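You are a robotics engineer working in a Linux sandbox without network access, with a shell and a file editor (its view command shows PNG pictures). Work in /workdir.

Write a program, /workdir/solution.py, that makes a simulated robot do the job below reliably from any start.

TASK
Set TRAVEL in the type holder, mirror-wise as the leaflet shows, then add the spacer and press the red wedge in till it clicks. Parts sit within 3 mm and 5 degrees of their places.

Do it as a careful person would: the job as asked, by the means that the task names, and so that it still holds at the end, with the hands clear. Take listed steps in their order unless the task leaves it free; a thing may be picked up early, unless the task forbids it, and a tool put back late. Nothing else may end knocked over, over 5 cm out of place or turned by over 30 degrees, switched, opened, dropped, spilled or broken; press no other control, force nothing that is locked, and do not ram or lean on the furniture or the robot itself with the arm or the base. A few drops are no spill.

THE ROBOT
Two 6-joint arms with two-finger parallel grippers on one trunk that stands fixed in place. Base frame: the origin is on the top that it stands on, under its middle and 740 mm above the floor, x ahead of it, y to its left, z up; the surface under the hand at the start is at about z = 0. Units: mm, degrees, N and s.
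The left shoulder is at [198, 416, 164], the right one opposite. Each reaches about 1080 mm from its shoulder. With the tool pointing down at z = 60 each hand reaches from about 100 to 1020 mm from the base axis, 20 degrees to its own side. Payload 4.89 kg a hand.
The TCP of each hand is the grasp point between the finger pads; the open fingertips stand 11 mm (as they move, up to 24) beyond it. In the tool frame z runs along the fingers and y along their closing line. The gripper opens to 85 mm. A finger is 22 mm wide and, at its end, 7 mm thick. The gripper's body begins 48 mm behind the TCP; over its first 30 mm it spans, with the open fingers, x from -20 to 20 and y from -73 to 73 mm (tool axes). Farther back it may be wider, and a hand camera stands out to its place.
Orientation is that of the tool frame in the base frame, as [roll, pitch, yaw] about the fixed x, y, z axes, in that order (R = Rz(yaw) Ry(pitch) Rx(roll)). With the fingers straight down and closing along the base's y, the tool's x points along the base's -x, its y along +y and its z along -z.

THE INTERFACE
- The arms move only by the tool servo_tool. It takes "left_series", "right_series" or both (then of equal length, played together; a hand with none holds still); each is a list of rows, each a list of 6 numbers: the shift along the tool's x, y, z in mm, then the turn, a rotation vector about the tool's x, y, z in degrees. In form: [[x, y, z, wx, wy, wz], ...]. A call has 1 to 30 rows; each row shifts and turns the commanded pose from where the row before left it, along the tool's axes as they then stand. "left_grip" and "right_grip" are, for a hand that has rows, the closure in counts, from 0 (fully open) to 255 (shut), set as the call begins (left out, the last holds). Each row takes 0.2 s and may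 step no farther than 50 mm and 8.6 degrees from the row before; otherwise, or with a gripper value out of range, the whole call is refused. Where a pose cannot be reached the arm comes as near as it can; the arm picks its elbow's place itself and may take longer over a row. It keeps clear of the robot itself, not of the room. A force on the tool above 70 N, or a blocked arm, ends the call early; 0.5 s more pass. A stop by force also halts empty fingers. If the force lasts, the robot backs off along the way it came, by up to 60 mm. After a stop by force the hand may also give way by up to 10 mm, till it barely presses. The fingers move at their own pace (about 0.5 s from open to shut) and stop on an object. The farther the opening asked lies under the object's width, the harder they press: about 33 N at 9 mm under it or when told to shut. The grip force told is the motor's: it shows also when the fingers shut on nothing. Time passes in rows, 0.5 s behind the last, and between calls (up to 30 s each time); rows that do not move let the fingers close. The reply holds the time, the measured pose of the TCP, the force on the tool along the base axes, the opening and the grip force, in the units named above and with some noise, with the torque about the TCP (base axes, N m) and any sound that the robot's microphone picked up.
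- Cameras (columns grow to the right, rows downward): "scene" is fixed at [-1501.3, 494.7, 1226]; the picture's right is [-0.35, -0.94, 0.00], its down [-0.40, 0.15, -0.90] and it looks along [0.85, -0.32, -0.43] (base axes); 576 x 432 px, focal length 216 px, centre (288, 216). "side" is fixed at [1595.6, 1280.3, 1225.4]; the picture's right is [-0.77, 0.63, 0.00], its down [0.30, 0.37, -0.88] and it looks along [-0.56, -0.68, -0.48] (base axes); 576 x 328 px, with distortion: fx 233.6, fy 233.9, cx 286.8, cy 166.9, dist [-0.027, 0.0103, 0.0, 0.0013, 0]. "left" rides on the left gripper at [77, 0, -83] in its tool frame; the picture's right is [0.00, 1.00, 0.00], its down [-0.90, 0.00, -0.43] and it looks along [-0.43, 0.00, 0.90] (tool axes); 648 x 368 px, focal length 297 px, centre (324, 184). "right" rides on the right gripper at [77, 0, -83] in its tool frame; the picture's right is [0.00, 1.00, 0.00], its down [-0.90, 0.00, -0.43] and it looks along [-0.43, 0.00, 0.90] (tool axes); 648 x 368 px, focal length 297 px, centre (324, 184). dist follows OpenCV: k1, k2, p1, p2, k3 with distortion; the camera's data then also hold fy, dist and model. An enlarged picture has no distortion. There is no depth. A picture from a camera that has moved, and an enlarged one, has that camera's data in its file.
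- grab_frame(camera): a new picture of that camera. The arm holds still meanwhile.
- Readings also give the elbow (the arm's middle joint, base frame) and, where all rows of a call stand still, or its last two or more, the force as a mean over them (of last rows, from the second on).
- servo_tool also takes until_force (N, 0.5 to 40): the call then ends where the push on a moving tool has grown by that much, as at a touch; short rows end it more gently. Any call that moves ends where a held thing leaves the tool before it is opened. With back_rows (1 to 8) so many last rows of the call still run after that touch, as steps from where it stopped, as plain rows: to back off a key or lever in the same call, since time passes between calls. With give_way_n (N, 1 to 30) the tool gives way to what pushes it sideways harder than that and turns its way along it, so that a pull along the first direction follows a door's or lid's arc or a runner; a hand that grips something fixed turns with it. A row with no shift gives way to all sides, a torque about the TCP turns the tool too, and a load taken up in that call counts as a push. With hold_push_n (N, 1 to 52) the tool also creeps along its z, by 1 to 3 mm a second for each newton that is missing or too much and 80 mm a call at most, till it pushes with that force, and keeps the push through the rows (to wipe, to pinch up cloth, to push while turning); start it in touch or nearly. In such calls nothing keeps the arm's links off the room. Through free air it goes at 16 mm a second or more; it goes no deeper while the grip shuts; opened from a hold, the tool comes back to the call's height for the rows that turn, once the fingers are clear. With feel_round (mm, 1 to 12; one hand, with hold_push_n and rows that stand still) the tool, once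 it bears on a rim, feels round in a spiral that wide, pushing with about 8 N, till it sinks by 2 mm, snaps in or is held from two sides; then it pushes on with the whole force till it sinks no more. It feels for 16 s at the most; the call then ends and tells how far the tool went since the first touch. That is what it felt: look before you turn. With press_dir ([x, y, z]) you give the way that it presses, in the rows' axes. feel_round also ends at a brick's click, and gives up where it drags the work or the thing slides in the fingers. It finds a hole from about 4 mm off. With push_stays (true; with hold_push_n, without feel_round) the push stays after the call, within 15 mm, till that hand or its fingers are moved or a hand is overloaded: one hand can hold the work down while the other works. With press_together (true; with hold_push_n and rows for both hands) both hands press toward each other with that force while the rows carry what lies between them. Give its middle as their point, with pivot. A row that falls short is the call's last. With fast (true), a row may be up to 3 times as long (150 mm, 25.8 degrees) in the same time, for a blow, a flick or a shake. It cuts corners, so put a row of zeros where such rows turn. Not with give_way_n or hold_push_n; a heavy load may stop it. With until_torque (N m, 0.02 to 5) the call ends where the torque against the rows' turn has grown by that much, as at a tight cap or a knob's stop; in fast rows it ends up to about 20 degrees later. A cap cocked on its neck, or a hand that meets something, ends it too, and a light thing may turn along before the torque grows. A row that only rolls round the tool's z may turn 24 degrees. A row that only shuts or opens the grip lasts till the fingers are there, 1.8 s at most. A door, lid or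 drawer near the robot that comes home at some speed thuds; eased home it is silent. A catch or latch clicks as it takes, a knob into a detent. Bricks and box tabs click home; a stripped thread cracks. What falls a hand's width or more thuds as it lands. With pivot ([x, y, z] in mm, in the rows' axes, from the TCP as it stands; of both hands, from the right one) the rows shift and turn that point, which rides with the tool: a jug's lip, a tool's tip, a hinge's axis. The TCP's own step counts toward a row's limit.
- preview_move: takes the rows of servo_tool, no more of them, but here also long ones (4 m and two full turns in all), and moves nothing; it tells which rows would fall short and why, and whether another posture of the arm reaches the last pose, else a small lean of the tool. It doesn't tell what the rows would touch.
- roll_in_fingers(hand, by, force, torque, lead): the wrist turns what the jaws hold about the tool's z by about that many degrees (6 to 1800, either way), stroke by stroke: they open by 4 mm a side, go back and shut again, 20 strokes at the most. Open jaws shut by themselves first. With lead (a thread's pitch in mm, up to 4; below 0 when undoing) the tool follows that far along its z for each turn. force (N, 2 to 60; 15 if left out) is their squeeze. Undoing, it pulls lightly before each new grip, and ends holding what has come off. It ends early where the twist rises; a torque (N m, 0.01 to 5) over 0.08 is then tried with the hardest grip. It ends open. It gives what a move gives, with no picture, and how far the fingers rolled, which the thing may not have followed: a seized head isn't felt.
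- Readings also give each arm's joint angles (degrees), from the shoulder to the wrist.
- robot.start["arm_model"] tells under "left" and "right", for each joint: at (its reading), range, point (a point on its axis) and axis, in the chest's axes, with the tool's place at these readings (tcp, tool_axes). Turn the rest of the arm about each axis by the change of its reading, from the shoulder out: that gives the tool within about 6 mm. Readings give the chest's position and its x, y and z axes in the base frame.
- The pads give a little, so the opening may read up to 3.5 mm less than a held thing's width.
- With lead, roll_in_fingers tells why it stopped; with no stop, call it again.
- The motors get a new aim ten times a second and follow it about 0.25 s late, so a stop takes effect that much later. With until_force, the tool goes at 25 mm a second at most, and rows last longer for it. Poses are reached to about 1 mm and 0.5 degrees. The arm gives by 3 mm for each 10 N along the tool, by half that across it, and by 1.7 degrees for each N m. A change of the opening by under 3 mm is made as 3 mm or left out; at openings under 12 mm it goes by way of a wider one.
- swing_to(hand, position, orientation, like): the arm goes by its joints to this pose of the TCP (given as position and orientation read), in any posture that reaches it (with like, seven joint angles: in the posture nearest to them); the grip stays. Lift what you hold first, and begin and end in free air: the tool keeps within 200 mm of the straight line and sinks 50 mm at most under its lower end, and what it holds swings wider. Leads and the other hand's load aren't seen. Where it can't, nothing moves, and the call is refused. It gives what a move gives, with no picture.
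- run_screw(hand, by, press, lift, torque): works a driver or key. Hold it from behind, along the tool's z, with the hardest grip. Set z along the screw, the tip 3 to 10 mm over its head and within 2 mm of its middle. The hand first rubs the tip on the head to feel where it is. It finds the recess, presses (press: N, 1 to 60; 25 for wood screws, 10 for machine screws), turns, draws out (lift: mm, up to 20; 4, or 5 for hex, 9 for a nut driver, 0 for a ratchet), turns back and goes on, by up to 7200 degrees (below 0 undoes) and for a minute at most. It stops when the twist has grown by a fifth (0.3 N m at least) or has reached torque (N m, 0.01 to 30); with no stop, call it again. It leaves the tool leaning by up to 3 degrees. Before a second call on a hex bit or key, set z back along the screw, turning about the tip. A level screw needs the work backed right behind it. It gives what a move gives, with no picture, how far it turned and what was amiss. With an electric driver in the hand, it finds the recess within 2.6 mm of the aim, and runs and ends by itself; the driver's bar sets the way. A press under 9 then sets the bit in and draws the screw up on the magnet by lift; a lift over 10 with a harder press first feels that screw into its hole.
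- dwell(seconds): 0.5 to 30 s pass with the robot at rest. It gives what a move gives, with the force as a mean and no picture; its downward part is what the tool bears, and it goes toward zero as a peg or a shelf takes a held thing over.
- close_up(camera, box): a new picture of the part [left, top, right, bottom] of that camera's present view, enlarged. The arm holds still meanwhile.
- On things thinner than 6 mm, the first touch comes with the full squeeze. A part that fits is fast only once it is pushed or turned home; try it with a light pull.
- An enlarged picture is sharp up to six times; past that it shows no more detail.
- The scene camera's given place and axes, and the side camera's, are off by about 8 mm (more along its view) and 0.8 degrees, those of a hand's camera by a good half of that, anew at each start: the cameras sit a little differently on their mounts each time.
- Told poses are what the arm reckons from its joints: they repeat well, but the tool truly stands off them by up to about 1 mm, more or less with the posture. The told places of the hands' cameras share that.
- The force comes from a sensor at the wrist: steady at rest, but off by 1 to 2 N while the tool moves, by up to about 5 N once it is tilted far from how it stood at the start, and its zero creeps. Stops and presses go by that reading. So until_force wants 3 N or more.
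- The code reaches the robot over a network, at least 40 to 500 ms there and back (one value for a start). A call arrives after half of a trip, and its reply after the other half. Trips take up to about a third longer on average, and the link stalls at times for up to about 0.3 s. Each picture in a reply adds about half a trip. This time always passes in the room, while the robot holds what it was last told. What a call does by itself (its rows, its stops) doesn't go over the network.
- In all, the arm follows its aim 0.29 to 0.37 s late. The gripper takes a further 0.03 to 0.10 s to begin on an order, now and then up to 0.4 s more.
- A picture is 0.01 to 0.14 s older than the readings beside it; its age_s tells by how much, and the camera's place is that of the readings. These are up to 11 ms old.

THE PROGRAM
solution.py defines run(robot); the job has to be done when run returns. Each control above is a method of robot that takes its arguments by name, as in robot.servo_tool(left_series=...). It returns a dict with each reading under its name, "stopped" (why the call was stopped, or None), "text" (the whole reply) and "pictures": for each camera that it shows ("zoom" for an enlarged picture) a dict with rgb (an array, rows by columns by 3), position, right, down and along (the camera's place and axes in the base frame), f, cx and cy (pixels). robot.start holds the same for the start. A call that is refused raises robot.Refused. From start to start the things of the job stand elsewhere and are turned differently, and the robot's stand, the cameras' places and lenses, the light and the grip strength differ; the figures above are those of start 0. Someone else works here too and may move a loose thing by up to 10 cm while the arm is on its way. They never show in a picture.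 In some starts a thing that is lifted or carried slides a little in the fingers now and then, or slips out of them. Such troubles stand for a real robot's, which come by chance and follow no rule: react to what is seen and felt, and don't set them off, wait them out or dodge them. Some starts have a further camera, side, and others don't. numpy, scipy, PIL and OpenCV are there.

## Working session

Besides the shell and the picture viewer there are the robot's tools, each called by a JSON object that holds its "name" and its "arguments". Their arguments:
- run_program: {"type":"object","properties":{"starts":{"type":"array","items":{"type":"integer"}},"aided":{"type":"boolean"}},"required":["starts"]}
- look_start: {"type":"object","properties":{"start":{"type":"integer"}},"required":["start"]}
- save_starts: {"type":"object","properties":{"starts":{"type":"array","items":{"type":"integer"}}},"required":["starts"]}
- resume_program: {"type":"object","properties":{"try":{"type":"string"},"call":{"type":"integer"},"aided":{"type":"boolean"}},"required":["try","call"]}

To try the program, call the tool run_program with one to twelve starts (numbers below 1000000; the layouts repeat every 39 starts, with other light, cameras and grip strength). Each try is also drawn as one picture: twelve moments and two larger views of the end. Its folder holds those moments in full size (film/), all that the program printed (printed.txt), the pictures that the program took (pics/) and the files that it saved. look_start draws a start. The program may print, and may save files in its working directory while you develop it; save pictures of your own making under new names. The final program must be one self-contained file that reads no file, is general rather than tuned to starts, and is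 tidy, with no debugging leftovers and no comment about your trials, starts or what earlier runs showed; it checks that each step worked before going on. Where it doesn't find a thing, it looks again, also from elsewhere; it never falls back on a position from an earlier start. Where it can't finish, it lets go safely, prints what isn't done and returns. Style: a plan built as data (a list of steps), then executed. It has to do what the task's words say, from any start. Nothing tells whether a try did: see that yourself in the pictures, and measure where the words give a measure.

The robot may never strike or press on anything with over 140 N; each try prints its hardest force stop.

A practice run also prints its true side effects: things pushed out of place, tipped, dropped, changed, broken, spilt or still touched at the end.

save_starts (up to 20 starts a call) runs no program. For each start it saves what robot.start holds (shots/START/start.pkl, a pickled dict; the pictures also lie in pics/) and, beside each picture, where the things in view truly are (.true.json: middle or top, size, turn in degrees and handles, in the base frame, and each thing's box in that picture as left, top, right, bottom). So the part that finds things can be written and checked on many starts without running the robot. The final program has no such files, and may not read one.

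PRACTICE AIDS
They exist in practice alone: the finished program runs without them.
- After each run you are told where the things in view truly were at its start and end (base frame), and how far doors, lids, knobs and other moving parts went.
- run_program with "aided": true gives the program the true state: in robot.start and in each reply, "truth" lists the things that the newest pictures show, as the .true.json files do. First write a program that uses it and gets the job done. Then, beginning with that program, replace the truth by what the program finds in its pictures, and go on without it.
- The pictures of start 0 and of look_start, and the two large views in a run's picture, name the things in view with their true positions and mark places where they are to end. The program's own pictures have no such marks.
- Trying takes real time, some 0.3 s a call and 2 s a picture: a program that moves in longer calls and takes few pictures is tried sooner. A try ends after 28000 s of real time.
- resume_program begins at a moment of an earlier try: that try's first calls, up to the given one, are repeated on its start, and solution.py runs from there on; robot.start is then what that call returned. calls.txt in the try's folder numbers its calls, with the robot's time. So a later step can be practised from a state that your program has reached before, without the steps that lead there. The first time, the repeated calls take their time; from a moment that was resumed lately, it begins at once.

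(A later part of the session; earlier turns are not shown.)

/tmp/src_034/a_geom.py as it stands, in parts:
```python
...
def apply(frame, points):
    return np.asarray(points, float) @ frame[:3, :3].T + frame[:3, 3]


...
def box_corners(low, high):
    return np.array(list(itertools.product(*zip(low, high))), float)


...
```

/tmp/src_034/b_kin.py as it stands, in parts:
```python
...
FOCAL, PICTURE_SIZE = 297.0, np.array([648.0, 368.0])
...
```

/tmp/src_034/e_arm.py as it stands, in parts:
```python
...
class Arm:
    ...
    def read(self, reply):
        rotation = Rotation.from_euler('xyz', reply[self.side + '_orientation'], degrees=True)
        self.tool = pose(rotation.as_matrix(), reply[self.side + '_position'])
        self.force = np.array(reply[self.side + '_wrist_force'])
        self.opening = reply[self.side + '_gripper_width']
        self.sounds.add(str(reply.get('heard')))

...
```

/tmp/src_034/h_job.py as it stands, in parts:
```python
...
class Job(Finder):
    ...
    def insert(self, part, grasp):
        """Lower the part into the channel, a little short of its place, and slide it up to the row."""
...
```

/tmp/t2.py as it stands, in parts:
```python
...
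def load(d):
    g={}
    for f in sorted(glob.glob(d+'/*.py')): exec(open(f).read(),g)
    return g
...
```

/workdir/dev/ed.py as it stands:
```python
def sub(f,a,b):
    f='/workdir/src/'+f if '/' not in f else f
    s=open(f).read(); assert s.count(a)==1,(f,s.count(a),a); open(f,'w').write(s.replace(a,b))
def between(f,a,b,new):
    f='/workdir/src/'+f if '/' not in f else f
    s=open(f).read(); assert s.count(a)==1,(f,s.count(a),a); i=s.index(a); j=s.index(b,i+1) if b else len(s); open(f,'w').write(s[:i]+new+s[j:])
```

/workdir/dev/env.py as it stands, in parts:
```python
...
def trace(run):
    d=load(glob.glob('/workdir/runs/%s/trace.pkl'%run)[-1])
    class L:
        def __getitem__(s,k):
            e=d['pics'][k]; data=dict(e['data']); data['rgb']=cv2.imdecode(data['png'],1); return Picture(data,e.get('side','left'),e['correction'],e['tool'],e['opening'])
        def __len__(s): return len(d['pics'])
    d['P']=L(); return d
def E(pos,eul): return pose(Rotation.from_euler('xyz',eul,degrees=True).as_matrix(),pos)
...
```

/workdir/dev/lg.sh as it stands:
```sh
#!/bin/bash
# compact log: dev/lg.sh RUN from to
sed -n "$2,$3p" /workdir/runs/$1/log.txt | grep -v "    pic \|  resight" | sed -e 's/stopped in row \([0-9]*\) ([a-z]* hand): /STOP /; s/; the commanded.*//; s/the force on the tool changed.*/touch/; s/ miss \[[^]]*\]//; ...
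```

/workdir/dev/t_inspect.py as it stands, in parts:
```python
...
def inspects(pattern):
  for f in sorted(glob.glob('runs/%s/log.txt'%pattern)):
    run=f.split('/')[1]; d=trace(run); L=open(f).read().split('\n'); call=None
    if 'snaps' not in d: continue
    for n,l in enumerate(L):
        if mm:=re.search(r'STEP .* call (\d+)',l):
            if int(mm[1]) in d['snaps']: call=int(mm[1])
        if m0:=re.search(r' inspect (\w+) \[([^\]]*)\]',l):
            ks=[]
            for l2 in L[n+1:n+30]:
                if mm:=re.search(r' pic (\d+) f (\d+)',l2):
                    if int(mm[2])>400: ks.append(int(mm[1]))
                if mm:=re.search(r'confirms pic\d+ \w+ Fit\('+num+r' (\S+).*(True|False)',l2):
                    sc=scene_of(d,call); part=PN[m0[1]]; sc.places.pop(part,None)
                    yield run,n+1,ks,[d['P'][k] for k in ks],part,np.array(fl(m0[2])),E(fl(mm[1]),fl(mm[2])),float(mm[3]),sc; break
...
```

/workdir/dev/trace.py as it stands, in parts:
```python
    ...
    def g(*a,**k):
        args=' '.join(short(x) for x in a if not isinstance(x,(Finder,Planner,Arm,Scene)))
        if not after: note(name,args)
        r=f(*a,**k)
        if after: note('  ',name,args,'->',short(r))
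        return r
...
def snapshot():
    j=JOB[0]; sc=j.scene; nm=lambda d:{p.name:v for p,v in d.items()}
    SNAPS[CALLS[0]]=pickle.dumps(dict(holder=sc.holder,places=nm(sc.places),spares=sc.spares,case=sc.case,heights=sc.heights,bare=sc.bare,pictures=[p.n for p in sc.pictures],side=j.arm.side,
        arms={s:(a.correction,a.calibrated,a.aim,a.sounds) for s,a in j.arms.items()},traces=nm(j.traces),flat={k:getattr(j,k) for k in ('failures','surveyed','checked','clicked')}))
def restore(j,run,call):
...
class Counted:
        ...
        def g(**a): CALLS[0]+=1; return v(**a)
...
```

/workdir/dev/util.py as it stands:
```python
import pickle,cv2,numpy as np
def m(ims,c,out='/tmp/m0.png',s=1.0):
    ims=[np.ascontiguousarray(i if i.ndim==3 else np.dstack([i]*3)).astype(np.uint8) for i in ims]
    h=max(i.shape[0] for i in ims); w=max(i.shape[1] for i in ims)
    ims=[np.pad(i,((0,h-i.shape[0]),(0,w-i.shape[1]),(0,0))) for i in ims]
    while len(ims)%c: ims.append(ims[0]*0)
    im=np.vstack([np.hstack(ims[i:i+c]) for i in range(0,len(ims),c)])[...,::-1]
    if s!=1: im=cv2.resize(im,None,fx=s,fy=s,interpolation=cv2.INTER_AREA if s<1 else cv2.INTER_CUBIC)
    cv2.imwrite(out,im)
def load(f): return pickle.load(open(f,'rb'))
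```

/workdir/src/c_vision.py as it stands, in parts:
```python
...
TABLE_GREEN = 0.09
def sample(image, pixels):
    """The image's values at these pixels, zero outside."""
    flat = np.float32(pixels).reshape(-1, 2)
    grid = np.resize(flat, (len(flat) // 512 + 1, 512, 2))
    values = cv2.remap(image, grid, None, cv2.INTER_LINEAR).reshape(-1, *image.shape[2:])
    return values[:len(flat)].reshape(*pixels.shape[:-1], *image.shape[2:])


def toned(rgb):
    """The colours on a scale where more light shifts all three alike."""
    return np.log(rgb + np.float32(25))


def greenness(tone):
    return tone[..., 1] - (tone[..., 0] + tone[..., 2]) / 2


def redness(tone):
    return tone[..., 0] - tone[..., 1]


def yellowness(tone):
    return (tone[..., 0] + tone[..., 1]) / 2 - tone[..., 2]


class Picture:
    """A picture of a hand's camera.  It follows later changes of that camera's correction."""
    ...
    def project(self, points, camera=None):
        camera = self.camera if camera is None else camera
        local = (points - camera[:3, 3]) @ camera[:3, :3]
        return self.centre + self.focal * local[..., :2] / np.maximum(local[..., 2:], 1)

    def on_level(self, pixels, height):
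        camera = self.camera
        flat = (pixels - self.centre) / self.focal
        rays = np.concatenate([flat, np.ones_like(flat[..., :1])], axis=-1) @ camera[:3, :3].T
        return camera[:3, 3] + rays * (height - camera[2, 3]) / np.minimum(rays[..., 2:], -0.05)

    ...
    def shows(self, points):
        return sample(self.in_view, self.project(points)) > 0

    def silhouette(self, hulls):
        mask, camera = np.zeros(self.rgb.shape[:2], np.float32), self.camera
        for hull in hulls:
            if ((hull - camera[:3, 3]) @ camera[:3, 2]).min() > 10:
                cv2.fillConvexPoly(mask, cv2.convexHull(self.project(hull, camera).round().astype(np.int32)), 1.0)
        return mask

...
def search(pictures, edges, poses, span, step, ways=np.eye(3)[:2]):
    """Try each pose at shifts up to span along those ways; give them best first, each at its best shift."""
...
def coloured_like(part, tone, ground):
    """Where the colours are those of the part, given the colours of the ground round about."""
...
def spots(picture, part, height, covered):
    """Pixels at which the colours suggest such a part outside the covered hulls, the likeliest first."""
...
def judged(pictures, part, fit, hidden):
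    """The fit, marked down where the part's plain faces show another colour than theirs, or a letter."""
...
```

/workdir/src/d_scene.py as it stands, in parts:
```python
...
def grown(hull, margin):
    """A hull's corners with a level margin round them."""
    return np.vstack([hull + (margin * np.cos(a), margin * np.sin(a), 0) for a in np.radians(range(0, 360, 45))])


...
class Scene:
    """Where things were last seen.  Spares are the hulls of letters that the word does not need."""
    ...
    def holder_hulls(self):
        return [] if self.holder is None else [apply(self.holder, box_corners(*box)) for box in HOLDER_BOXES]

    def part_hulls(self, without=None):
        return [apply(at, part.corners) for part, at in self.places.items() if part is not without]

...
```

```bash
cd /workdir; grep -n "pick R\|TROUBLE\|confirms.* R \| lose " runs/035_start40/log.txt | cut -c1-200 | head -40; cat dev/show.py; python dev/show.py 035_start40 52 53 57 59 63 58
```

```text
217: 197.3 pick R [365.  306.5   4.9][ 0.   0.  74.4] G([-3.5  0.  37.2][180.   0. 180.] w17 c0)
221: 204.1      confirms pic52 R Fit([364.6 306.8   4.9][ 0.   0.  74.2] 0.99 124) leg 0.84 True 
222: 204.1      confirms pic52 R Fit([364.6 306.8   4.9][ 0.   0.  74.2] 0.99 124) leg 0.84 True 
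228: 209.9 TROUBLE set the R stopped in row 6 (left hand): the held thing left the tool; the commanded pose is now the measured one
231: 209.9 lose R [363.2 303.1  92.5] [364.63 306.79   4.85]
434: 605.9 TROUBLE set the R stopped in row 30 (left hand): the force on the tool passed its limit at 78 N (the readings are from after the stop); the commanded pose is now the measured one
625: 938.4 TROUBLE set the R stopped in row 26 (left hand): the force on the tool passed its limit at 79 N (the readings are from after the stop); the commanded pose is now the measured one
814:1243.1 TROUBLE set the R stopped in row 12 (left hand): the force on the tool passed its limit at 78 N (the readings are from after the stop); the commanded pose is now the measured one
1032:1632.9 TROUBLE set the R stopped in row 26 (left hand): the force on the tool passed its limit at 94 N (the readings are from after the stop); the commanded pose is now the measured one
1309:2175.1 TROUBLE set the R stopped in row 28 (left hand): the force on the tool passed its limit at 70 N (the readings are from after the stop); the commanded pose is now the measured one
1530:2546.0 TROUBLE set the R stopped in row 30 (left hand): the force on the tool passed its limit at 79 N (the readings are from after the stop); the commanded pose is now the measured one
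1650:2730.0      confirms pic804 R Fit([358.2 300.1  13.4][ 78.9 -90.    0. ] 0.89 307) leg 0.00 True 
1657:2750.0 pick R [358.2 300.1  13.4][ 78.9 -90.    0. ] G([17.5  0.  28.5][180.  45.   0.] w17 c45)
1660:2761.9      confirms pic815 R Fit([357.9 300.5  13.3][ 79.4 -90.    0. ] 1.00 50) leg 0.00 True 
1661:2761.9      confirms pic815 R Fit([357.9 300.5  13.3][ 79.4 -90.    0. ] 1.00 50) leg 0.00 True 
1677:2780.1      confirms pic817 R Fit([419.9 199.8  -0.2][ 0.   0.  59.8] 0.90 102) leg 0.00 False 
1678:2780.5      confirms pic817 R Fit([419.9 199.8  -0.2][ 0.   0.  59.8] 0.90 102) leg 0.00 False 
1680:2780.5 lose R [420.   200.    -0.06]
1681:2780.5 TROUBLE set the R it did not stay as it was put
1707:2805.0      confirms pic822 R Fit([420.1 200.1  -0.3][ 0.   0.  59.5] 0.94 510) leg 0.86 True 
1713:2816.5 pick R [420.1 200.1  -0.3][ 0.   0.  59.5] G([-3.5  0.  37.2][180.   0. 180.] w17 c0)
1716:2822.0      confirms pic832 R Fit([420.  200.   -0.4][ 0.   0.  59.8] 1.00 126) leg 0.84 True 
1717:2822.0      confirms pic832 R Fit([420.  200.   -0.4][ 0.   0.  59.8] 1.00 126) leg 0.84 True 
1737:2843.6      confirms pic834 R Fit([231.5 131.7  25.9][   0.    0. -135.] 0.91 85) leg 0.87 True [-0.43  0.03 -0.02  0.    0.   -0.1 ]
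1887:2968.2      confirms pic850 R Fit([231.8 131.9  25.9][   0.     0.  -134.8] 0.79 54) leg 0.91 True [-0.72  0.08  0.    0.    0.    0.03]
1911:2976.3 TROUBLE set the wedge stopped in row 6 (left hand): the held thing left the tool; the commanded pose is now the measured one
1914:2976.3 lose wedge [153.5 172.3  77.2] [179.04 185.4    1.7 ]
1925:2981.1      confirms pic852 R Fit([232.1 131.8  26. ][   0.     0.  -134.8] 0.86 67) leg 0.89 True [-0.86  0.36  0.01  0.    0.    0.12]
2020:3068.6 TROUBLE set the wedge stopped in row 25 (left hand): the held thing left the tool; the commanded pose is now the measured one
2023:3068.6 lose wedge [232.8 205.5 110.1] [160.35 241.03  -0.11]
2034:3074.4      confirms pic872 R Fit([231.5 131.6  25.9][   0.     0.  -134.7] 0.84 62) leg 0.91 True [-0.37  0.06 -0.02  0.    0.    0.18]
2079:3145.2 lose wedge [282.9  275.75  21.93]
2080:3145.2 TROUBLE set the wedge the fingers met something on the way down
2120:3222.1 lose wedge [283.01 275.78  21.64]
2121:3222.1 TROUBLE set the wedge the fingers met something on the way down
2161:3295.4 lose wedge [282.96 275.76  22.07]
2162:3295.4 TROUBLE set the wedge the fingers met something on the way down
2203:3379.5 lose wedge [282.88 275.73  21.7 ]
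2204:3379.5 TROUBLE set the wedge the fingers met something on the way down
2244:3461.5 lose wedge [282.64 275.77  21.87]
exec(open('/workdir/dev/env.py').read())
d=trace(sys.argv[1]); ks=[int(k) for k in sys.argv[2:]]
m([cv2.putText(d['P'][k].rgb.copy(),str(k),(5,25),0,.8,(255,255,0),2) for k in ks],2 if len(ks)<5 else 3,s=1 if len(ks)<5 else .75)
```

View /tmp/m0.png

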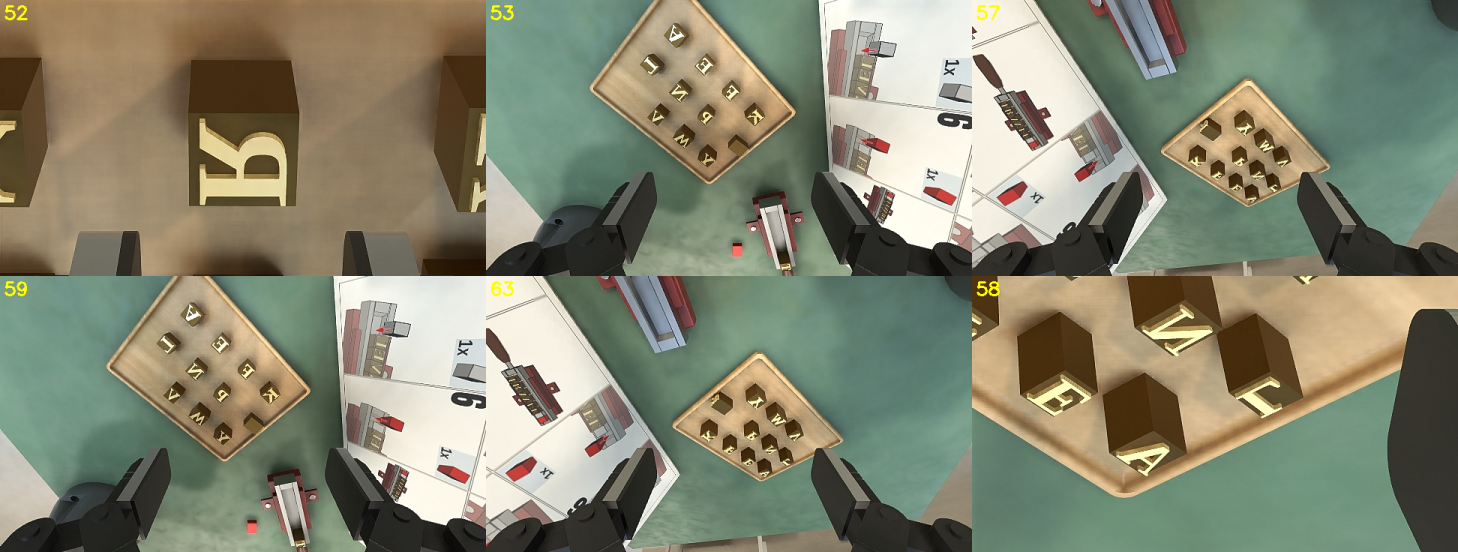

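```bash
cd /workdir; dev/lg.sh 035_start40 1535 1652 | grep -v "send left" | cut -c1-170 | tail -22; cat > /tmp/t.py <<'EOF'
exec(open('/workdir/dev/env.py').read())
d=trace('035_start40'); s=pickle.loads(d['snaps'][99])
sc=Scene(); sc.holder,sc.spares,sc.case=s['holder'],s['spares'],s['case']; sc.places={PN[k]:v for k,v in s['places'].items()}
print([h.mean(0) for h in sc.spares]); print({k:v[:3,3] for k,v in s['places'].items()})
ims=[]
for k in (53,57):
    p=d['P'][k]; part=PN['R']; level=sc.table+part.height*.7
    cov=[*sc.holder_hulls(),*sc.part_hulls(),*sc.spares]
    print(p.on_level(spots(p,part,level,cov),level)); print(p.on_level(spots(p,part,level,[]),level))
    im=p.rgb.copy(); im[p.silhouette(cov)>0]//=2
    scale = p.scale(p.on_level(PICTURE_SIZE / 2, level)); shrink = min(1.0, 0.9 / scale); scale *= shrink
    small=cv2.resize(p.rgb, None, fx=shrink, fy=shrink, interpolation=cv2.INTER_AREA)
    tone, ground = toned(cv2.GaussianBlur(small, (0, 0), 0.7)), toned(cv2.medianBlur(small, int(25 * scale) * 2 + 1))
    al=cv2.resize(np.uint8(coloured_like(part,tone,ground))*255,(648,368)); ims+=[im,np.dstack([al]*3)]
    px=(p.project(np.array([355,289,15.]))*shrink).astype(int); print(px,small[px[1],px[0]],yellowness(tone)[px[1],px[0]],redness(tone)[px[1],px[0]],yellowness(ground)[px[1],px[0]])
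m(ims,2)
EOF
python /tmp/t.py
```

```text
2547.0 advance R
2547.0 find R [[363.2 303.1 9.94],[364.63 306.79 9.94]]
2554.1 hints pic748 R -> [[0.41,[543.34 196.26 16.74]],[0.33,[446.73 400.16 16.74]],[0.18,[338.94 478.39 16.74]]]
2561.5 hints pic752 R -> [[0.38,[428.3 434.28 16.74]]]
2570.1 hints pic754 R -> [[0.37,[447.74 400.31 16.74]],[0.21,[338.58 478.75 16.74]],[0.00,[542.53 196 16.74]]]
2577.3 hints pic758 R -> [[0.36,[428.01 432.44 16.74]],[0.26,[385.05 443.82 16.74]]]
2592.3 new_things [[pic4,pic760],[pic6,pic761],[pic8,pic762],[pic10,pic763]] -> [[273.38 63.92 3.44]]
2592.3 inspect R [273.38 63.92 3.44]
2614.1 inspect R [446.73 400.16 16.74]
2642.2 inspect R [385.05 443.82 16.74]
2669.4 inspect R [428.01 432.44 16.74]
2708.2 hints pic796 R -> [[0.33,[332.55 486.88 16.74]],[0.27,[426.76 259.58 16.74]],[0.21,[317.94 422.02 16.74]]]
2713.8 hints pic799 R -> [[0.91,[356.05 287.14 8.15]],[0.30,[334.25 481.82 16.74]],[0.25,[282.1 296.24 16.74]]]
2713.8 inspect R [356.05 287.14 8.15]
2730.0 confirms pic804 R Fit([358.2 300.1 13.4][78.9 -90 0 ] 0.89 307) leg 0.00 True 
2730.0 read_letters pic809
[array([387.5 , 385.9 ,  16.96]), array([376.82, 348.37,  16.97]), array([324.01, 319.5 ,  16.95]), array([405.21, 295.  ,  16.95]), array([417.66, 334.6 ,  16.94]), array([335.57, 360.58,  16.95])]
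{'E': array([429.24, 375.66,   4.95]), 'A': array([440.65, 416.01,   4.92]), 'L': array([399.21, 427.7 ,   4.96]), 'V': array([346.47, 399.04,   4.96]), 'T': array([220.03, 120.53,  25.96]), 'spacer': array([97.84, 85.09,  0.19]), 'wedge': array([178.83, 185.11,   1.9 ])}
[[492.67 197.97  16.74]
 [521.42 219.47  16.74]
 [418.68 129.29  16.74]
 [339.19 479.05  16.74]
 [446.68 399.68  16.74]
 [432.4  254.21  16.74]
 [291.07 297.69  16.74]
 [438.04 363.77  16.74]
 [379.82  37.59  16.74]
 [361.98 296.97  16.74]
 [337.98 302.82  16.74]
 [324.28 404.38  16.74]
 [314.   342.09  16.74]
 [397.6  372.68  16.74]
 [317.02 375.59  16.74]
 [462.76 442.54  16.74]]
[[445.17 404.01  16.74]
 [492.67 197.97  16.74]
 [435.34 366.66  16.74]
 [521.42 219.47  16.74]
 [418.68 129.29  16.74]
 [381.22 346.02  16.74]
 [339.85 357.94  16.74]
 [406.33 299.84  16.74]
 [339.19 479.05  16.74]
 [353.05 397.56  16.74]
 [393.36 386.18  16.74]
 [403.84 425.55  16.74]
 [199.2  100.    16.74]
 [432.4  254.21  16.74]
 [324.28 404.38  16.74]
 [292.98 297.32  16.74]
 [422.51 337.14  16.74]
 [379.82  37.59  16.74]
 [361.98 296.97  16.74]
 [334.06 320.17  16.74]
 [394.5  274.39  16.74]
 [462.76 442.54  16.74]]
[298 174] [116  90  47] 0.57450914 0.19516993 0.2942071
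[[427.54 432.01  16.74]
 [383.52 444.17  16.74]
 [329.97 460.73  16.74]
 [418.8  251.06  16.74]
 [355.45 292.87  16.74]
 [440.43 360.42  16.74]
 [429.47 317.77  16.74]
 [274.4  289.02  16.74]
 [453.65 402.15  16.74]
 [901.62 440.23  16.74]
 [448.95 147.51  16.74]
 [306.1  394.18  16.74]]
[[372.87 342.45  16.74]
 [319.14 312.37  16.74]
 [329.97 460.73  16.74]
 [418.8  251.06  16.74]
 [344.4  397.64  16.74]
 [382.01 383.29  16.74]
 [355.45 292.87  16.74]
 [398.65 291.93  16.74]
 [334.05 352.33  16.74]
 [274.4  289.02  16.74]
 [465.94 426.77  16.74]
 [419.77 334.25  16.74]
 [399.02 426.36  16.74]
 [422.94 373.05  16.74]
 [901.62 440.23  16.74]
 [380.83 448.74  16.74]
 [448.95 147.51  16.74]
 [306.1  394.18  16.74]]
[285 154] [99 83 48] 0.46074677 0.13815022 0.3349967
```

View /tmp/m0.png

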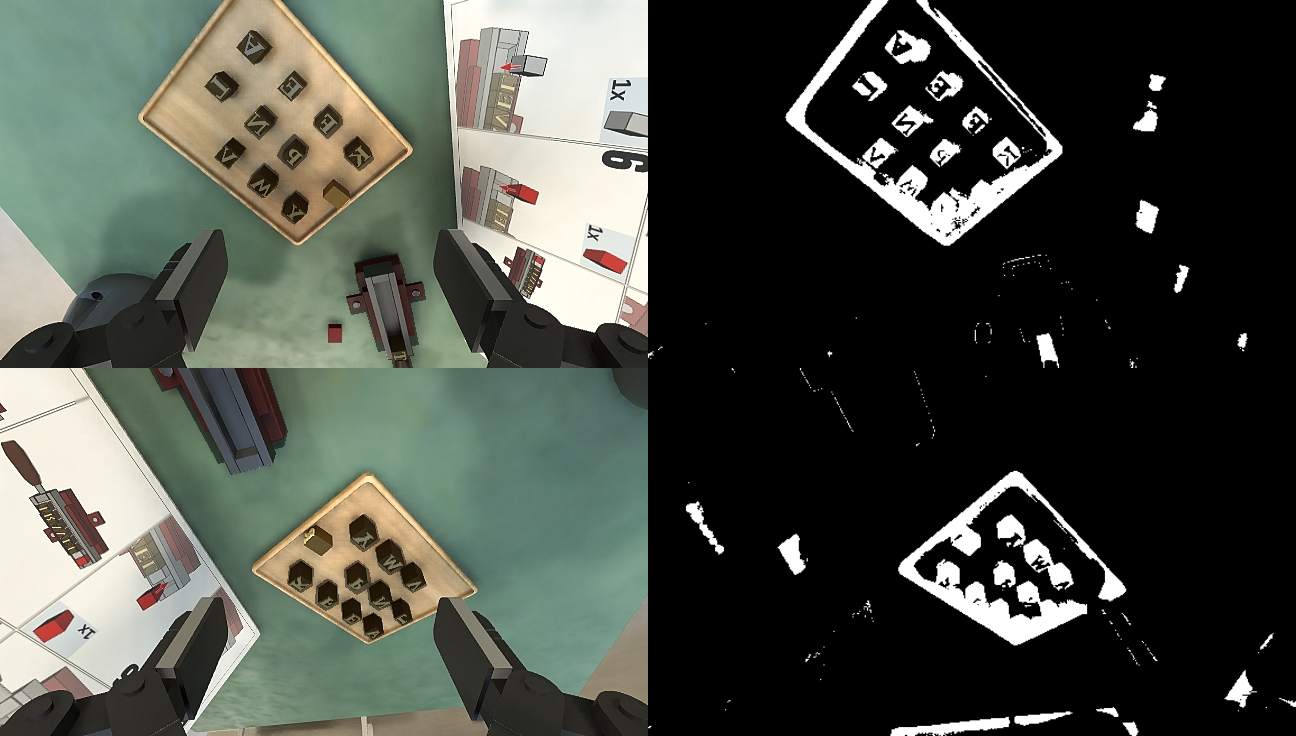

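```bash
cd /workdir; dev/lg.sh 035_start40 2036 2125 | grep -v "send left [0-9]* open 85" | cut -c1-190; grep -A6 "pick wedge" runs/035_start40/log.txt | grep "touch\|changed\|until_force" | sed 's/.*-> //; s/miss.*F/F/; s/stopped.*//' | tail -28; grep -n "   pic" runs/035_start40/log.txt | awk -F: '$1>2050 && $1<2080'
```

```text
3074.4 confirms pic872 A Fit([243.1 143.3 25.9][0 0 -134.5] 0.83 60) leg 0.85 True [-0.21 0.03 -0.02 0 0 0.33]
3074.5 confirms pic872 V Fit([254.3 155 26 ][0 0 -134.9] 0.77 50) leg 0.89 True [-0.05 -0.26 0.02 0 0 0.01]
3074.5 confirms pic872 E Fit([265.4 165.6 25.9][0 0 -134.6] 0.80 65) leg 0.86 True [0 0.07 -0.01 0 0 0.26]
3074.5 confirms pic872 L Fit([275.5 176 26 ][0 0 -134.7] 0.85 60) leg 0.85 True [0.07 -0.06 0.01 0 0 0.19]
3074.5 confirms pic872 spacer Fit([284.7 185.1 25.9][0 0 -134.9] 1.00 38) True [0.34 0.04 -0.05 0 0 -0.04]
3074.5 find wedge [[232.8 205.5 9.94],[160.35 241.03 9.94]]
3077.6 hints pic873 wedge -> [[0.85,[282.95 275.75 10.94]],[0.58,[346.42 64.14 8.43]]]
3077.6 inspect wedge [282.95 275.75 10.94]
3107.6 confirms pic877 wedge Fit([283 275.6 21.9][-179.5 0.3 -20.7] 0.82 231) True 
3107.6 read_letters pic882
3132.1 next_move -> [left,[283 275.6 21.9][-179.5 0.3 -20.7],G([0 0 -10.2][0 0 180] w17 c0),[110 160 21.9][-180 0 -150]]
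3132.1 pick wedge [283 275.6 21.9][-179.5 0.3 -20.7] G([0 0 -10.2][0 0 180] w17 c0)
3142.1 send left 30 open 25.0 -> [283.3 275.6 82.1][179.3 -0.2 159.4] F [1.1 1.4 -0.9] w 25.7 
3142.6 confirms pic888 wedge Fit([282.9 275.8 21.9][-179.5 0.3 -20.1] 0.84 56) True 
3143.5 send left 3 -> [282.6 275.7 62 ][179.3 -0.3 159.9] F [1.3 1.5 -1 ] w 25.7 
3145.2 send left 6 {'uf': 5} -> [282.8 276.1 34.6][179.2 -0.2 159.9] F [0.9 1 0.3] w 25.7 STOP touch
3145.2 lose wedge [282.9 275.75 21.93]
3145.2 TROUBLE set the wedge the fingers met something on the way down
3145.2 STEP recover call 1545
3145.2 recover 
3146.7 send left 6 -> [283.4 276.6 110 ][179.6 -0.4 159.9] F [1.3 0.1 -1.5] w 25.7 
3146.7 STEP set the wedge call 1546
3146.7 advance wedge
3146.7 find wedge [[282.9 275.75 9.94]]
3150.0 send left 25 -> [328.4 302.8 197.9][-179.9 0 30.2] F [0.4 0.9 -1.4] w 25.7 
3151.9 hints pic889 wedge -> [[0.85,[283.03 275.64 11 ]]]
3151.9 inspect wedge [283.03 275.64 11 ]
3181.4 confirms pic892 wedge Fit([282.7 275.7 21.5][-179.6 0 -20.8] 0.81 226) True 
3181.4 read_letters pic897
3209.4 next_move -> [left,[282.7 275.7 21.5][-179.6 0 -20.8],G([0 0 -10.2][0 0 180] w17 c0),[110 160 21.9][-180 0 -150]]
3209.4 pick wedge [282.7 275.7 21.5][-179.6 0 -20.8] G([0 0 -10.2][0 0 180] w17 c0)
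3219.4 send left 30 open 25.0 -> [283.4 275.8 81.1][179.8 0.1 159.1] F [1.8 0.4 -0.6] w 24.8 
3219.9 confirms pic904 wedge Fit([283 275.8 21.6][-179.6 0 -20.4] 0.83 54) True 
3220.6 send left 2 -> [282.9 275.3 61.6][179.8 0 159.6] F [0.7 1.3 -1.2] w 24.8 
3222.1 send left 6 {'uf': 5} -> [283.5 275.7 35 ][179.7 0 159.6] F [0.2 1.5 -0.6] w 24.8 STOP touch
3222.1 lose wedge [283.01 275.78 21.64]
3222.1 TROUBLE set the wedge the fingers met something on the way down
3222.1 STEP recover call 1571
3222.1 recover 
3223.3 send left 5 -> [283 275.6 110 ][179.8 0.1 159.6] F [0.4 1.6 -1.7] w 24.8 
3223.3 STEP set the wedge call 1572
[143.3 230.   25.6][ 179.8   44.7 -150. ] F [ 1.8  0.6 -0.7] w 25.2   
[160.4 233.1  38.4][-179.8   10.   -89.8] F [ 1.2  1.  -1.2] w 24.0   
[282.8 276.1  34.6][179.2  -0.2 159.9] F [0.9 1.  0.3] w 25.7  
[283.5 275.7  35. ][179.7   0.  159.6] F [ 0.2  1.5 -0.6] w 24.8  
[283.3 275.8  34.7][-179.2    0.2  -21.2] F [0.1 0.8 0.6] w 25.2  
[282.9 275.9  35. ][-179.9    0.   -20.7] F [0.1 0.6 0.1] w 25.2  
[291.4 272.6  34.9][179.8   0.3 159.3] F [0.9 0.8 0.7] w 24.8  
[291.3 272.4  34.6][179.3   0.2 159.8] F [1.  1.6 0.7] w 25.2  
[291.1 273.   34.8][-179.9    0.2  -20.7] F [0.8 2.  1. ] w 25.7  
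[291.3 272.6  34.8][-179.6    0.2  -21.4] F [0.4 1.  1.1] w 24.8  
[275.  279.   34.8][179.6   0.  159.7] F [1.5 1.8 0.1] w 24.5  
[275.  279.1  34.8][179.9   0.  159.2] F [0.6 1.5 0.6] w 24.8  
[274.8 279.4  34.8][-179.8    0.   -20.6] F [0.8 1.5 0. ] w 25.2  
[274.4 279.1  35.1][-179.9    0.   -20.9] F [0.5 1.4 0.4] w 24.8  
[287.6 274.2  36.8][179.8 -14.9 159.1] F [ 1.3  2.  -0.7] w 25.2  
[287.4 273.3  36.6][179.8 -15.3 158.8] F [1.9 1.6 0. ] w 25.2  
[288.7 274.3  36.8][-179.8   14.6  -20.9] F [ 1.7  2.4 -0.3] w 25.2  
[287.7 273.6  36.8][-179.9   15.   -20.4] F [ 1.3  2.3 -0.4] w 25.2  
[279.5 276.8  37. ][-179.9  -14.8  159.2] F [ 1.3  1.9 -1.1] w 25.7  
[279.8 276.8  36.9][179.8 -14.9 159.1] F [ 1.2  2.4 -0.3] w 24.5  
[296.3 271.   36.7][179.9 -14.9 159. ] F [ 1.1  1.3 -0.8] w 25.7  
[296.8 270.4  36.7][179.9 -14.9 159.2] F [ 0.9  2.6 -0.7] w 25.7  
[296.4 270.5  37. ][-179.8   15.3  -20.6] F [ 1.6  2.1 -1.3] w 25.7  
[296.4 271.   36.5][-179.2   15.2  -21.3] F [ 1.3  2.5 -0.6] w 25.2  
[280.  276.9  36.9][180.   15.  -20.8] F [ 1.7  3.  -0.3] w 24.8  
[279.5 277.   36.7][-179.5   15.3  -20.9] F [1.2 2.6 0.1] w 25.7  
[292.6 272.   37.1][179.9 -30.  159.2] F [ 1.4  3.7 -0.8] w 25.2  
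[292.7 272.5  37.2][179.6 -29.8 160.4] F [ 1.   2.9 -0.4] w 24.8  
2054:3079.6    pic 876 f 297
2055:3080.0    pic 877 f 1322
2057:3084.3    pic 878 f 297
2058:3084.7    pic 879 f 1781
2060:3086.9    pic 880 f 297
2061:3087.4    pic 881 f 1783
2063:3090.8    pic 882 f 297
2064:3091.2    pic 883 f 1783
2067:3116.4    pic 884 f 1285
2068:3117.2    pic 885 f 1783
2069:3118.2    pic 886 f 1783
2070:3119.5    pic 887 f 1037
2074:3142.5    pic 888 f 1527
```

```bash
cd /workdir; python dev/show.py 035_start40 877 879 881 883 888 876
```

```text
(no output)
```

View /tmp/m0.png

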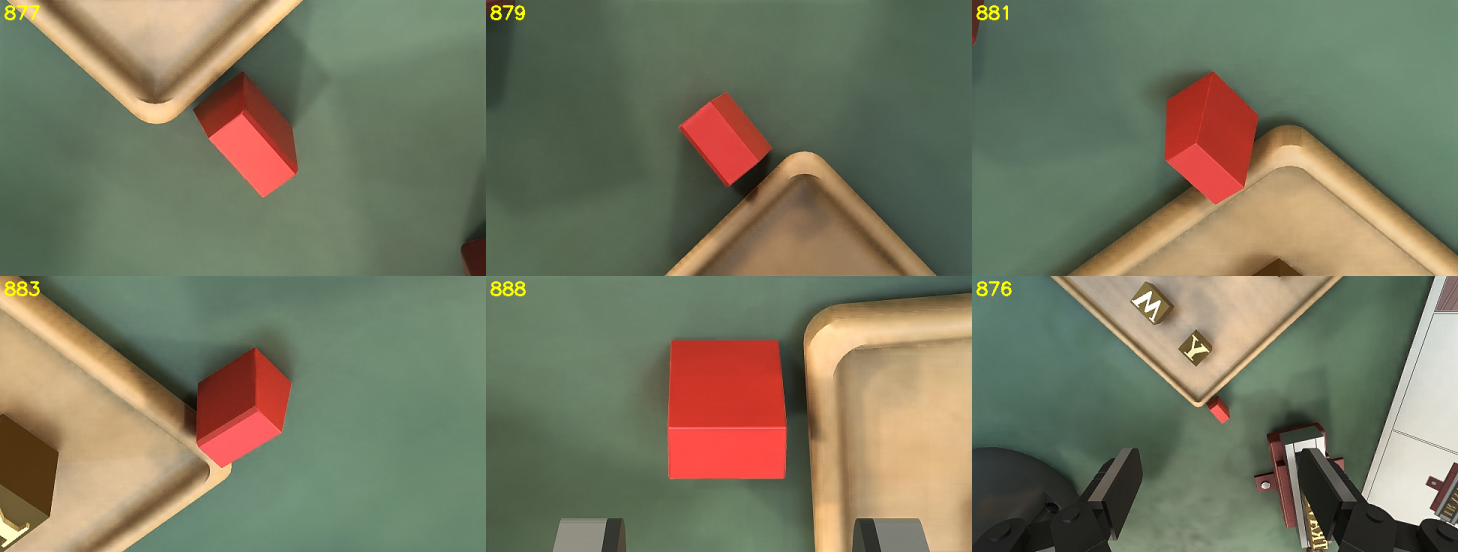

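```bash
cd /workdir; cat > dev/mk_spots.py <<'EOF'
# dataset of wide pictures taken while a lost part was sought, and survey pictures
exec(open('/workdir/dev/env.py').read())
import re
out=[]
for f in sorted(glob.glob('/workdir/runs/0[23]*/log.txt')):
    run=f.split('/')[-2]
    if int(run[:3])<28: continue
    try: d=load(f.replace('log.txt','trace.pkl'))
    except Exception as e: print(run,e); continue
    if 'snaps' not in d: continue
    L=open(f).read().split('\n'); call=None; cur=None
    for l in L:
        if (g:=re.search(r'STEP .* call (\d+)',l)): call=int(g[1])
        if (g:=re.search(r' find (\w+) (.*)',l)) and call in d['snaps']:
            near=np.array([float(x) for x in re.findall(r'-?\d+\.?\d*',g[2])]).reshape(-1,3)
            if cur is None or cur['name']!=g[1]: cur=dict(name=g[1],call=call,pics=[],near=near)
        if cur and (g:=re.search(r'hints pic(\d+) (\w+)',l)) and g[2]==cur['name']: cur['pics'].append(int(g[1]))
        if cur and (g:=re.search(r'confirms pic\d+ (\w+) Fit\(\[([^]]*)\]\[([^]]*)\].* True',l)) and g[1]==cur['name']:
            at=E([float(x) for x in g[2].split()],[float(x) for x in g[3].split()]); s=pickle.loads(d['snaps'][cur['call']])
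            for k in cur['pics'][:4]:
                out.append(dict(kind='drop',run=run,k=k,pic=d['pics'][k],name=cur['name'],near=cur['near'],truth=[apply(at,PN[cur['name']].middle)],s={x:s[x] for x in ('holder','spares','places')}))
            cur=None
    snaps=[pickle.loads(d['snaps'][c]) for c in sorted(d['snaps'])]
    s=next((s for s in snaps if s['flat']['surveyed']),None)
    if s is None or int(run[:3])<33: continue
    for k in s['pictures'][7:][:5]:
        base=dict(kind='survey',run=run,k=k,pic=d['pics'][k],near=[],s=dict(holder=s['holder'],spares=[],places={}))
        out.append(dict(base,name='T',truth=[apply(a,PN[n].middle) for n,a in s['places'].items() if len(n)==1]+[h.mean(0) for h in s['spares']]))
        for n in ('spacer','wedge'): out.append(dict(base,name=n,truth=[apply(s['places'][n],PN[n].middle)]))
pickle.dump(out,open('/workdir/dev/spots.pkl','wb')); print(Counter((e['kind'],len(e['name'])==1) for e in out))
EOF
python dev/mk_spots.py
cat > dev/t_spots.py <<'EOF'
exec(open('/workdir/dev/env.py').read())
D=load('/workdir/dev/spots.pkl'); R={}
def pic_of(e):
    e=e['pic']; data=dict(e['data']); data['rgb']=cv2.imdecode(data['png'],1); return Picture(data,e.get('side','left'),e['correction'],e['tool'],e['opening'])
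for e in D:
    p=pic_of(e); part=PN[e['name']]; sc=Scene(); s=e['s']; sc.holder,sc.spares=s['holder'],s['spares']; sc.places={PN[k]:v for k,v in s['places'].items() if k!=e['name']}
    level=sc.table+part.height*.7; px=spots(p,part,level,[*sc.holder_hulls(),*sc.part_hulls(),*sc.spares]); pts=p.on_level(px,level)
    if e['kind']=='survey' and part.outlines:
        pts=np.array([q for q in pts if sample(p.wooden,p.project(grown(q[None],19))).mean()>.58]).reshape(-1,3)
    for t in e['truth']:
        if not p.shows(t+box_corners((-13,-13,-10),(13,13,8))).all() or np.linalg.norm(t[:2]-sc.holder[:2,3])<45: continue
        tt=p.on_level(p.project(t),level); dd=np.linalg.norm(pts-tt,axis=1); hit=np.flatnonzero(dd<11); r=hit[0] if len(hit) else 99
        R.setdefault((e['kind'],e['name'] if len(e['name'])>1 else 'letter'),[]).append(r)
        if len(sys.argv)>1 and e['kind']=='drop' and r>2: print(e['run'],e['k'],e['name'],t,r,dd.min(initial=999).round())
for k,v in R.items(): v=np.array(v); print(k,len(v),'first',(v==0).sum(),'top3',(v<3).sum(),'top20',(v<20).sum())
EOF
python dev/t_spots.py v
```

```text
Traceback (most recent call last):
  File "/workdir/dev/mk_spots.py", line 15, in <module>
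    near=np.array([float(x) for x in re.findall(r'-?\d+\.?\d*',g[2])]).reshape(-1,3)
ValueError: cannot reshape array of size 1 into shape (3)
Traceback (most recent call last):
  File "/workdir/dev/t_spots.py", line 2, in <module>
    D=load('/workdir/dev/spots.pkl'); R={}
  File "/workdir/dev/util.py", line 10, in load
    def load(f): return pickle.load(open(f,'rb'))
                                    ~~~~^^^^^^^^
FileNotFoundError: [Errno 2] No such file or directory: '/workdir/dev/spots.pkl'
```

```bash
cd /workdir; sed -i "s/re.search(r' find (\\\\w+) (.\*)',l)/re.search(r'\\\\d find (\\\\w+) (.*)',l)/" dev/mk_spots.py; grep -n "find (" dev/mk_spots.py; python dev/mk_spots.py && python dev/t_spots.py v
```

```text
14:        if (g:=re.search(r'\d find (\w+) (.*)',l)) and call in d['snaps']:
Counter({('survey', False): 290, ('survey', True): 145, ('drop', True): 87, ('drop', False): 62})
028_start24 56 R [221.65 611.58  13.6 ] 3 4.0
028_start24 116 R [221.58 611.41  13.5 ] 3 4.0
028_start27 220 spacer [171.01 234.51   6.6 ] 99 158.0
029_start6 81 L [327.8 652.7  16. ] 99 70.0
029_start6 85 L [327.8 652.7  16. ] 99 13.0
029_start6 125 L [327.8 652.7  16. ] 99 43.0
029_start6 128 L [327.8 652.7  16. ] 7 8.0
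030_start8 51 T [472.43 357.83  12.3 ] 4 8.0
031_start30 77 wedge [319.9  344.45  37.7 ] 99 999.0
031_start30 78 wedge [319.9  344.45  37.7 ] 99 592.0
034_start6 97 A [371.86 361.11  10.6 ] 6 10.0
034_start8 105 spacer [287.99 187.17  41.68] 99 194.0
034_start8 107 spacer [287.99 187.17  41.68] 99 162.0
034_start8 110 spacer [287.99 187.17  41.68] 99 24.0
035_start40 53 R [356.08 289.31  13.4 ] 9 8.0
035_start40 57 R [356.08 289.31  13.4 ] 4 5.0
035_start40 59 R [356.08 289.31  13.4 ] 9 8.0
035_start40 63 R [356.08 289.31  13.4 ] 6 5.0
('drop', 'letter') 60 first 39 top3 48 top20 57
('drop', 'spacer') 19 first 15 top3 15 top20 15
('drop', 'wedge') 40 first 38 top3 38 top20 38
('survey', 'letter') 627 first 53 top3 141 top20 435
('survey', 'spacer') 129 first 98 top3 117 top20 118
('survey', 'wedge') 98 first 96 top3 97 top20 97
```

```bash
cd /workdir; cp src/c_vision.py /tmp/c_vision_a.py; cat > /tmp/e.py <<'EOF'
import sys; sys.path.insert(0,'dev')
from ed import *
f='c_vision.py'
between(f,'def coloured_like(','def judged(','''def coloured_like(part, rgb, scale):
    """Where a picture with so many pixels to the mm has the part's colours, unlike the ground round about."""
    tone, ground = toned(cv2.GaussianBlur(rgb, (0, 0), 0.7)), toned(cv2.medianBlur(rgb, int(25 * scale) * 2 + 1))
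    red, green, yellow = redness(tone), greenness(tone), yellowness(tone)
    if part.name == 'wedge':
        return (red > 0.42) & (yellow < 0.8 * red)
    if part.name == 'spacer':
        unlike = np.hypot(greenness(tone - ground), yellowness(tone - ground)) > 0.07
        return unlike & (np.abs(green) < 0.07) & (red < 0.06) & (yellow < 0.06)
    wood = ndimage.grey_opening(yellow, int(SZ * scale))
    return (yellow > np.maximum(np.maximum(yellowness(ground), wood + WD), 0.08) + 0.04) & (red < 0.55 * yellow)


def spots(picture, part, height, covered):
    """Pixels at which the colours suggest such a part outside the covered hulls, the likeliest first."""
    scale = picture.scale(picture.on_level(PICTURE_SIZE / 2, height))
    shrink = min(1.0, 0.9 / scale)
    scale *= shrink
    free = picture.in_view * (1 - picture.silhouette(covered))
    small, free, bare = (cv2.resize(image, None, fx=shrink, fy=shrink, interpolation=cv2.INTER_AREA)
                         for image in (picture.rgb, free, np.maximum(1 - free, picture.green | picture.wooden)))
    if OLD: tone=toned(small); bare = np.maximum(1 - free, (greenness(tone) > TABLE_GREEN - 0.02) | (yellowness(tone) > 0.07))
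    alike = free * coloured_like(part, small, scale)
    xx, xy, yy = (ndimage.gaussian_filter(alike, 8 * scale, order) for order in ((2, 0), (1, 1), (0, 2)))
    roundness = -(8 * scale) ** 2 * ((xx + yy) / 2 + np.hypot((xx - yy) / 2, xy))
    strength = roundness * (cv2.GaussianBlur(bare, (0, 0), 20 * scale) > 0.45)
    rows, columns = np.nonzero((strength == ndimage.maximum_filter(strength, int(24 * scale))) & (strength > 0.07))
    order = np.argsort(-strength[rows, columns])
    return (np.column_stack([columns, rows])[order] + 0.5) / shrink - 0.5


''')
EOF
python /tmp/e.py; sed -i 's/^D=load/SZ,WD,OLD=eval(os.environ.get("P","30,.06,0"))\nD=load/' dev/t_spots.py; for P in 30,-1,1 30,-1,0 30,.04,0 30,.08,0 24,.06,0 30,.12,0; do echo $P; P=$P python dev/t_spots.py; done
```

```text
30,-1,1
('drop', 'letter') 60 first 39 top3 48 top20 57
('drop', 'spacer') 19 first 15 top3 15 top20 15
('drop', 'wedge') 40 first 38 top3 38 top20 38
('survey', 'letter') 627 first 53 top3 141 top20 435
('survey', 'spacer') 129 first 98 top3 117 top20 118
('survey', 'wedge') 98 first 96 top3 97 top20 97
30,-1,0
('drop', 'letter') 60 first 39 top3 48 top20 57
('drop', 'spacer') 19 first 15 top3 15 top20 15
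('drop', 'wedge') 40 first 38 top3 38 top20 38
('survey', 'letter') 627 first 53 top3 142 top20 453
('survey', 'spacer') 129 first 98 top3 117 top20 118
('survey', 'wedge') 98 first 96 top3 97 top20 97
30,.04,0
('drop', 'letter') 60 first 49 top3 57 top20 57
('drop', 'spacer') 19 first 15 top3 15 top20 15
('drop', 'wedge') 40 first 38 top3 38 top20 38
('survey', 'letter') 627 first 58 top3 165 top20 496
('survey', 'spacer') 129 first 98 top3 117 top20 118
('survey', 'wedge') 98 first 96 top3 97 top20 97
30,.08,0
('drop', 'letter') 60 first 51 top3 57 top20 57
('drop', 'spacer') 19 first 15 top3 15 top20 15
('drop', 'wedge') 40 first 38 top3 38 top20 38
('survey', 'letter') 627 first 61 top3 170 top20 495
('survey', 'spacer') 129 first 98 top3 117 top20 118
('survey', 'wedge') 98 first 96 top3 97 top20 97
24,.06,0
('drop', 'letter') 60 first 54 top3 57 top20 57
('drop', 'spacer') 19 first 15 top3 15 top20 15
('drop', 'wedge') 40 first 38 top3 38 top20 38
('survey', 'letter') 627 first 61 top3 182 top20 512
('survey', 'spacer') 129 first 98 top3 117 top20 118
('survey', 'wedge') 98 first 96 top3 97 top20 97
30,.12,0
('drop', 'letter') 60 first 50 top3 56 top20 56
('drop', 'spacer') 19 first 15 top3 15 top20 15
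('drop', 'wedge') 40 first 38 top3 38 top20 38
('survey', 'letter') 627 first 61 top3 175 top20 474
('survey', 'spacer') 129 first 98 top3 117 top20 118
('survey', 'wedge') 98 first 96 top3 97 top20 97
```

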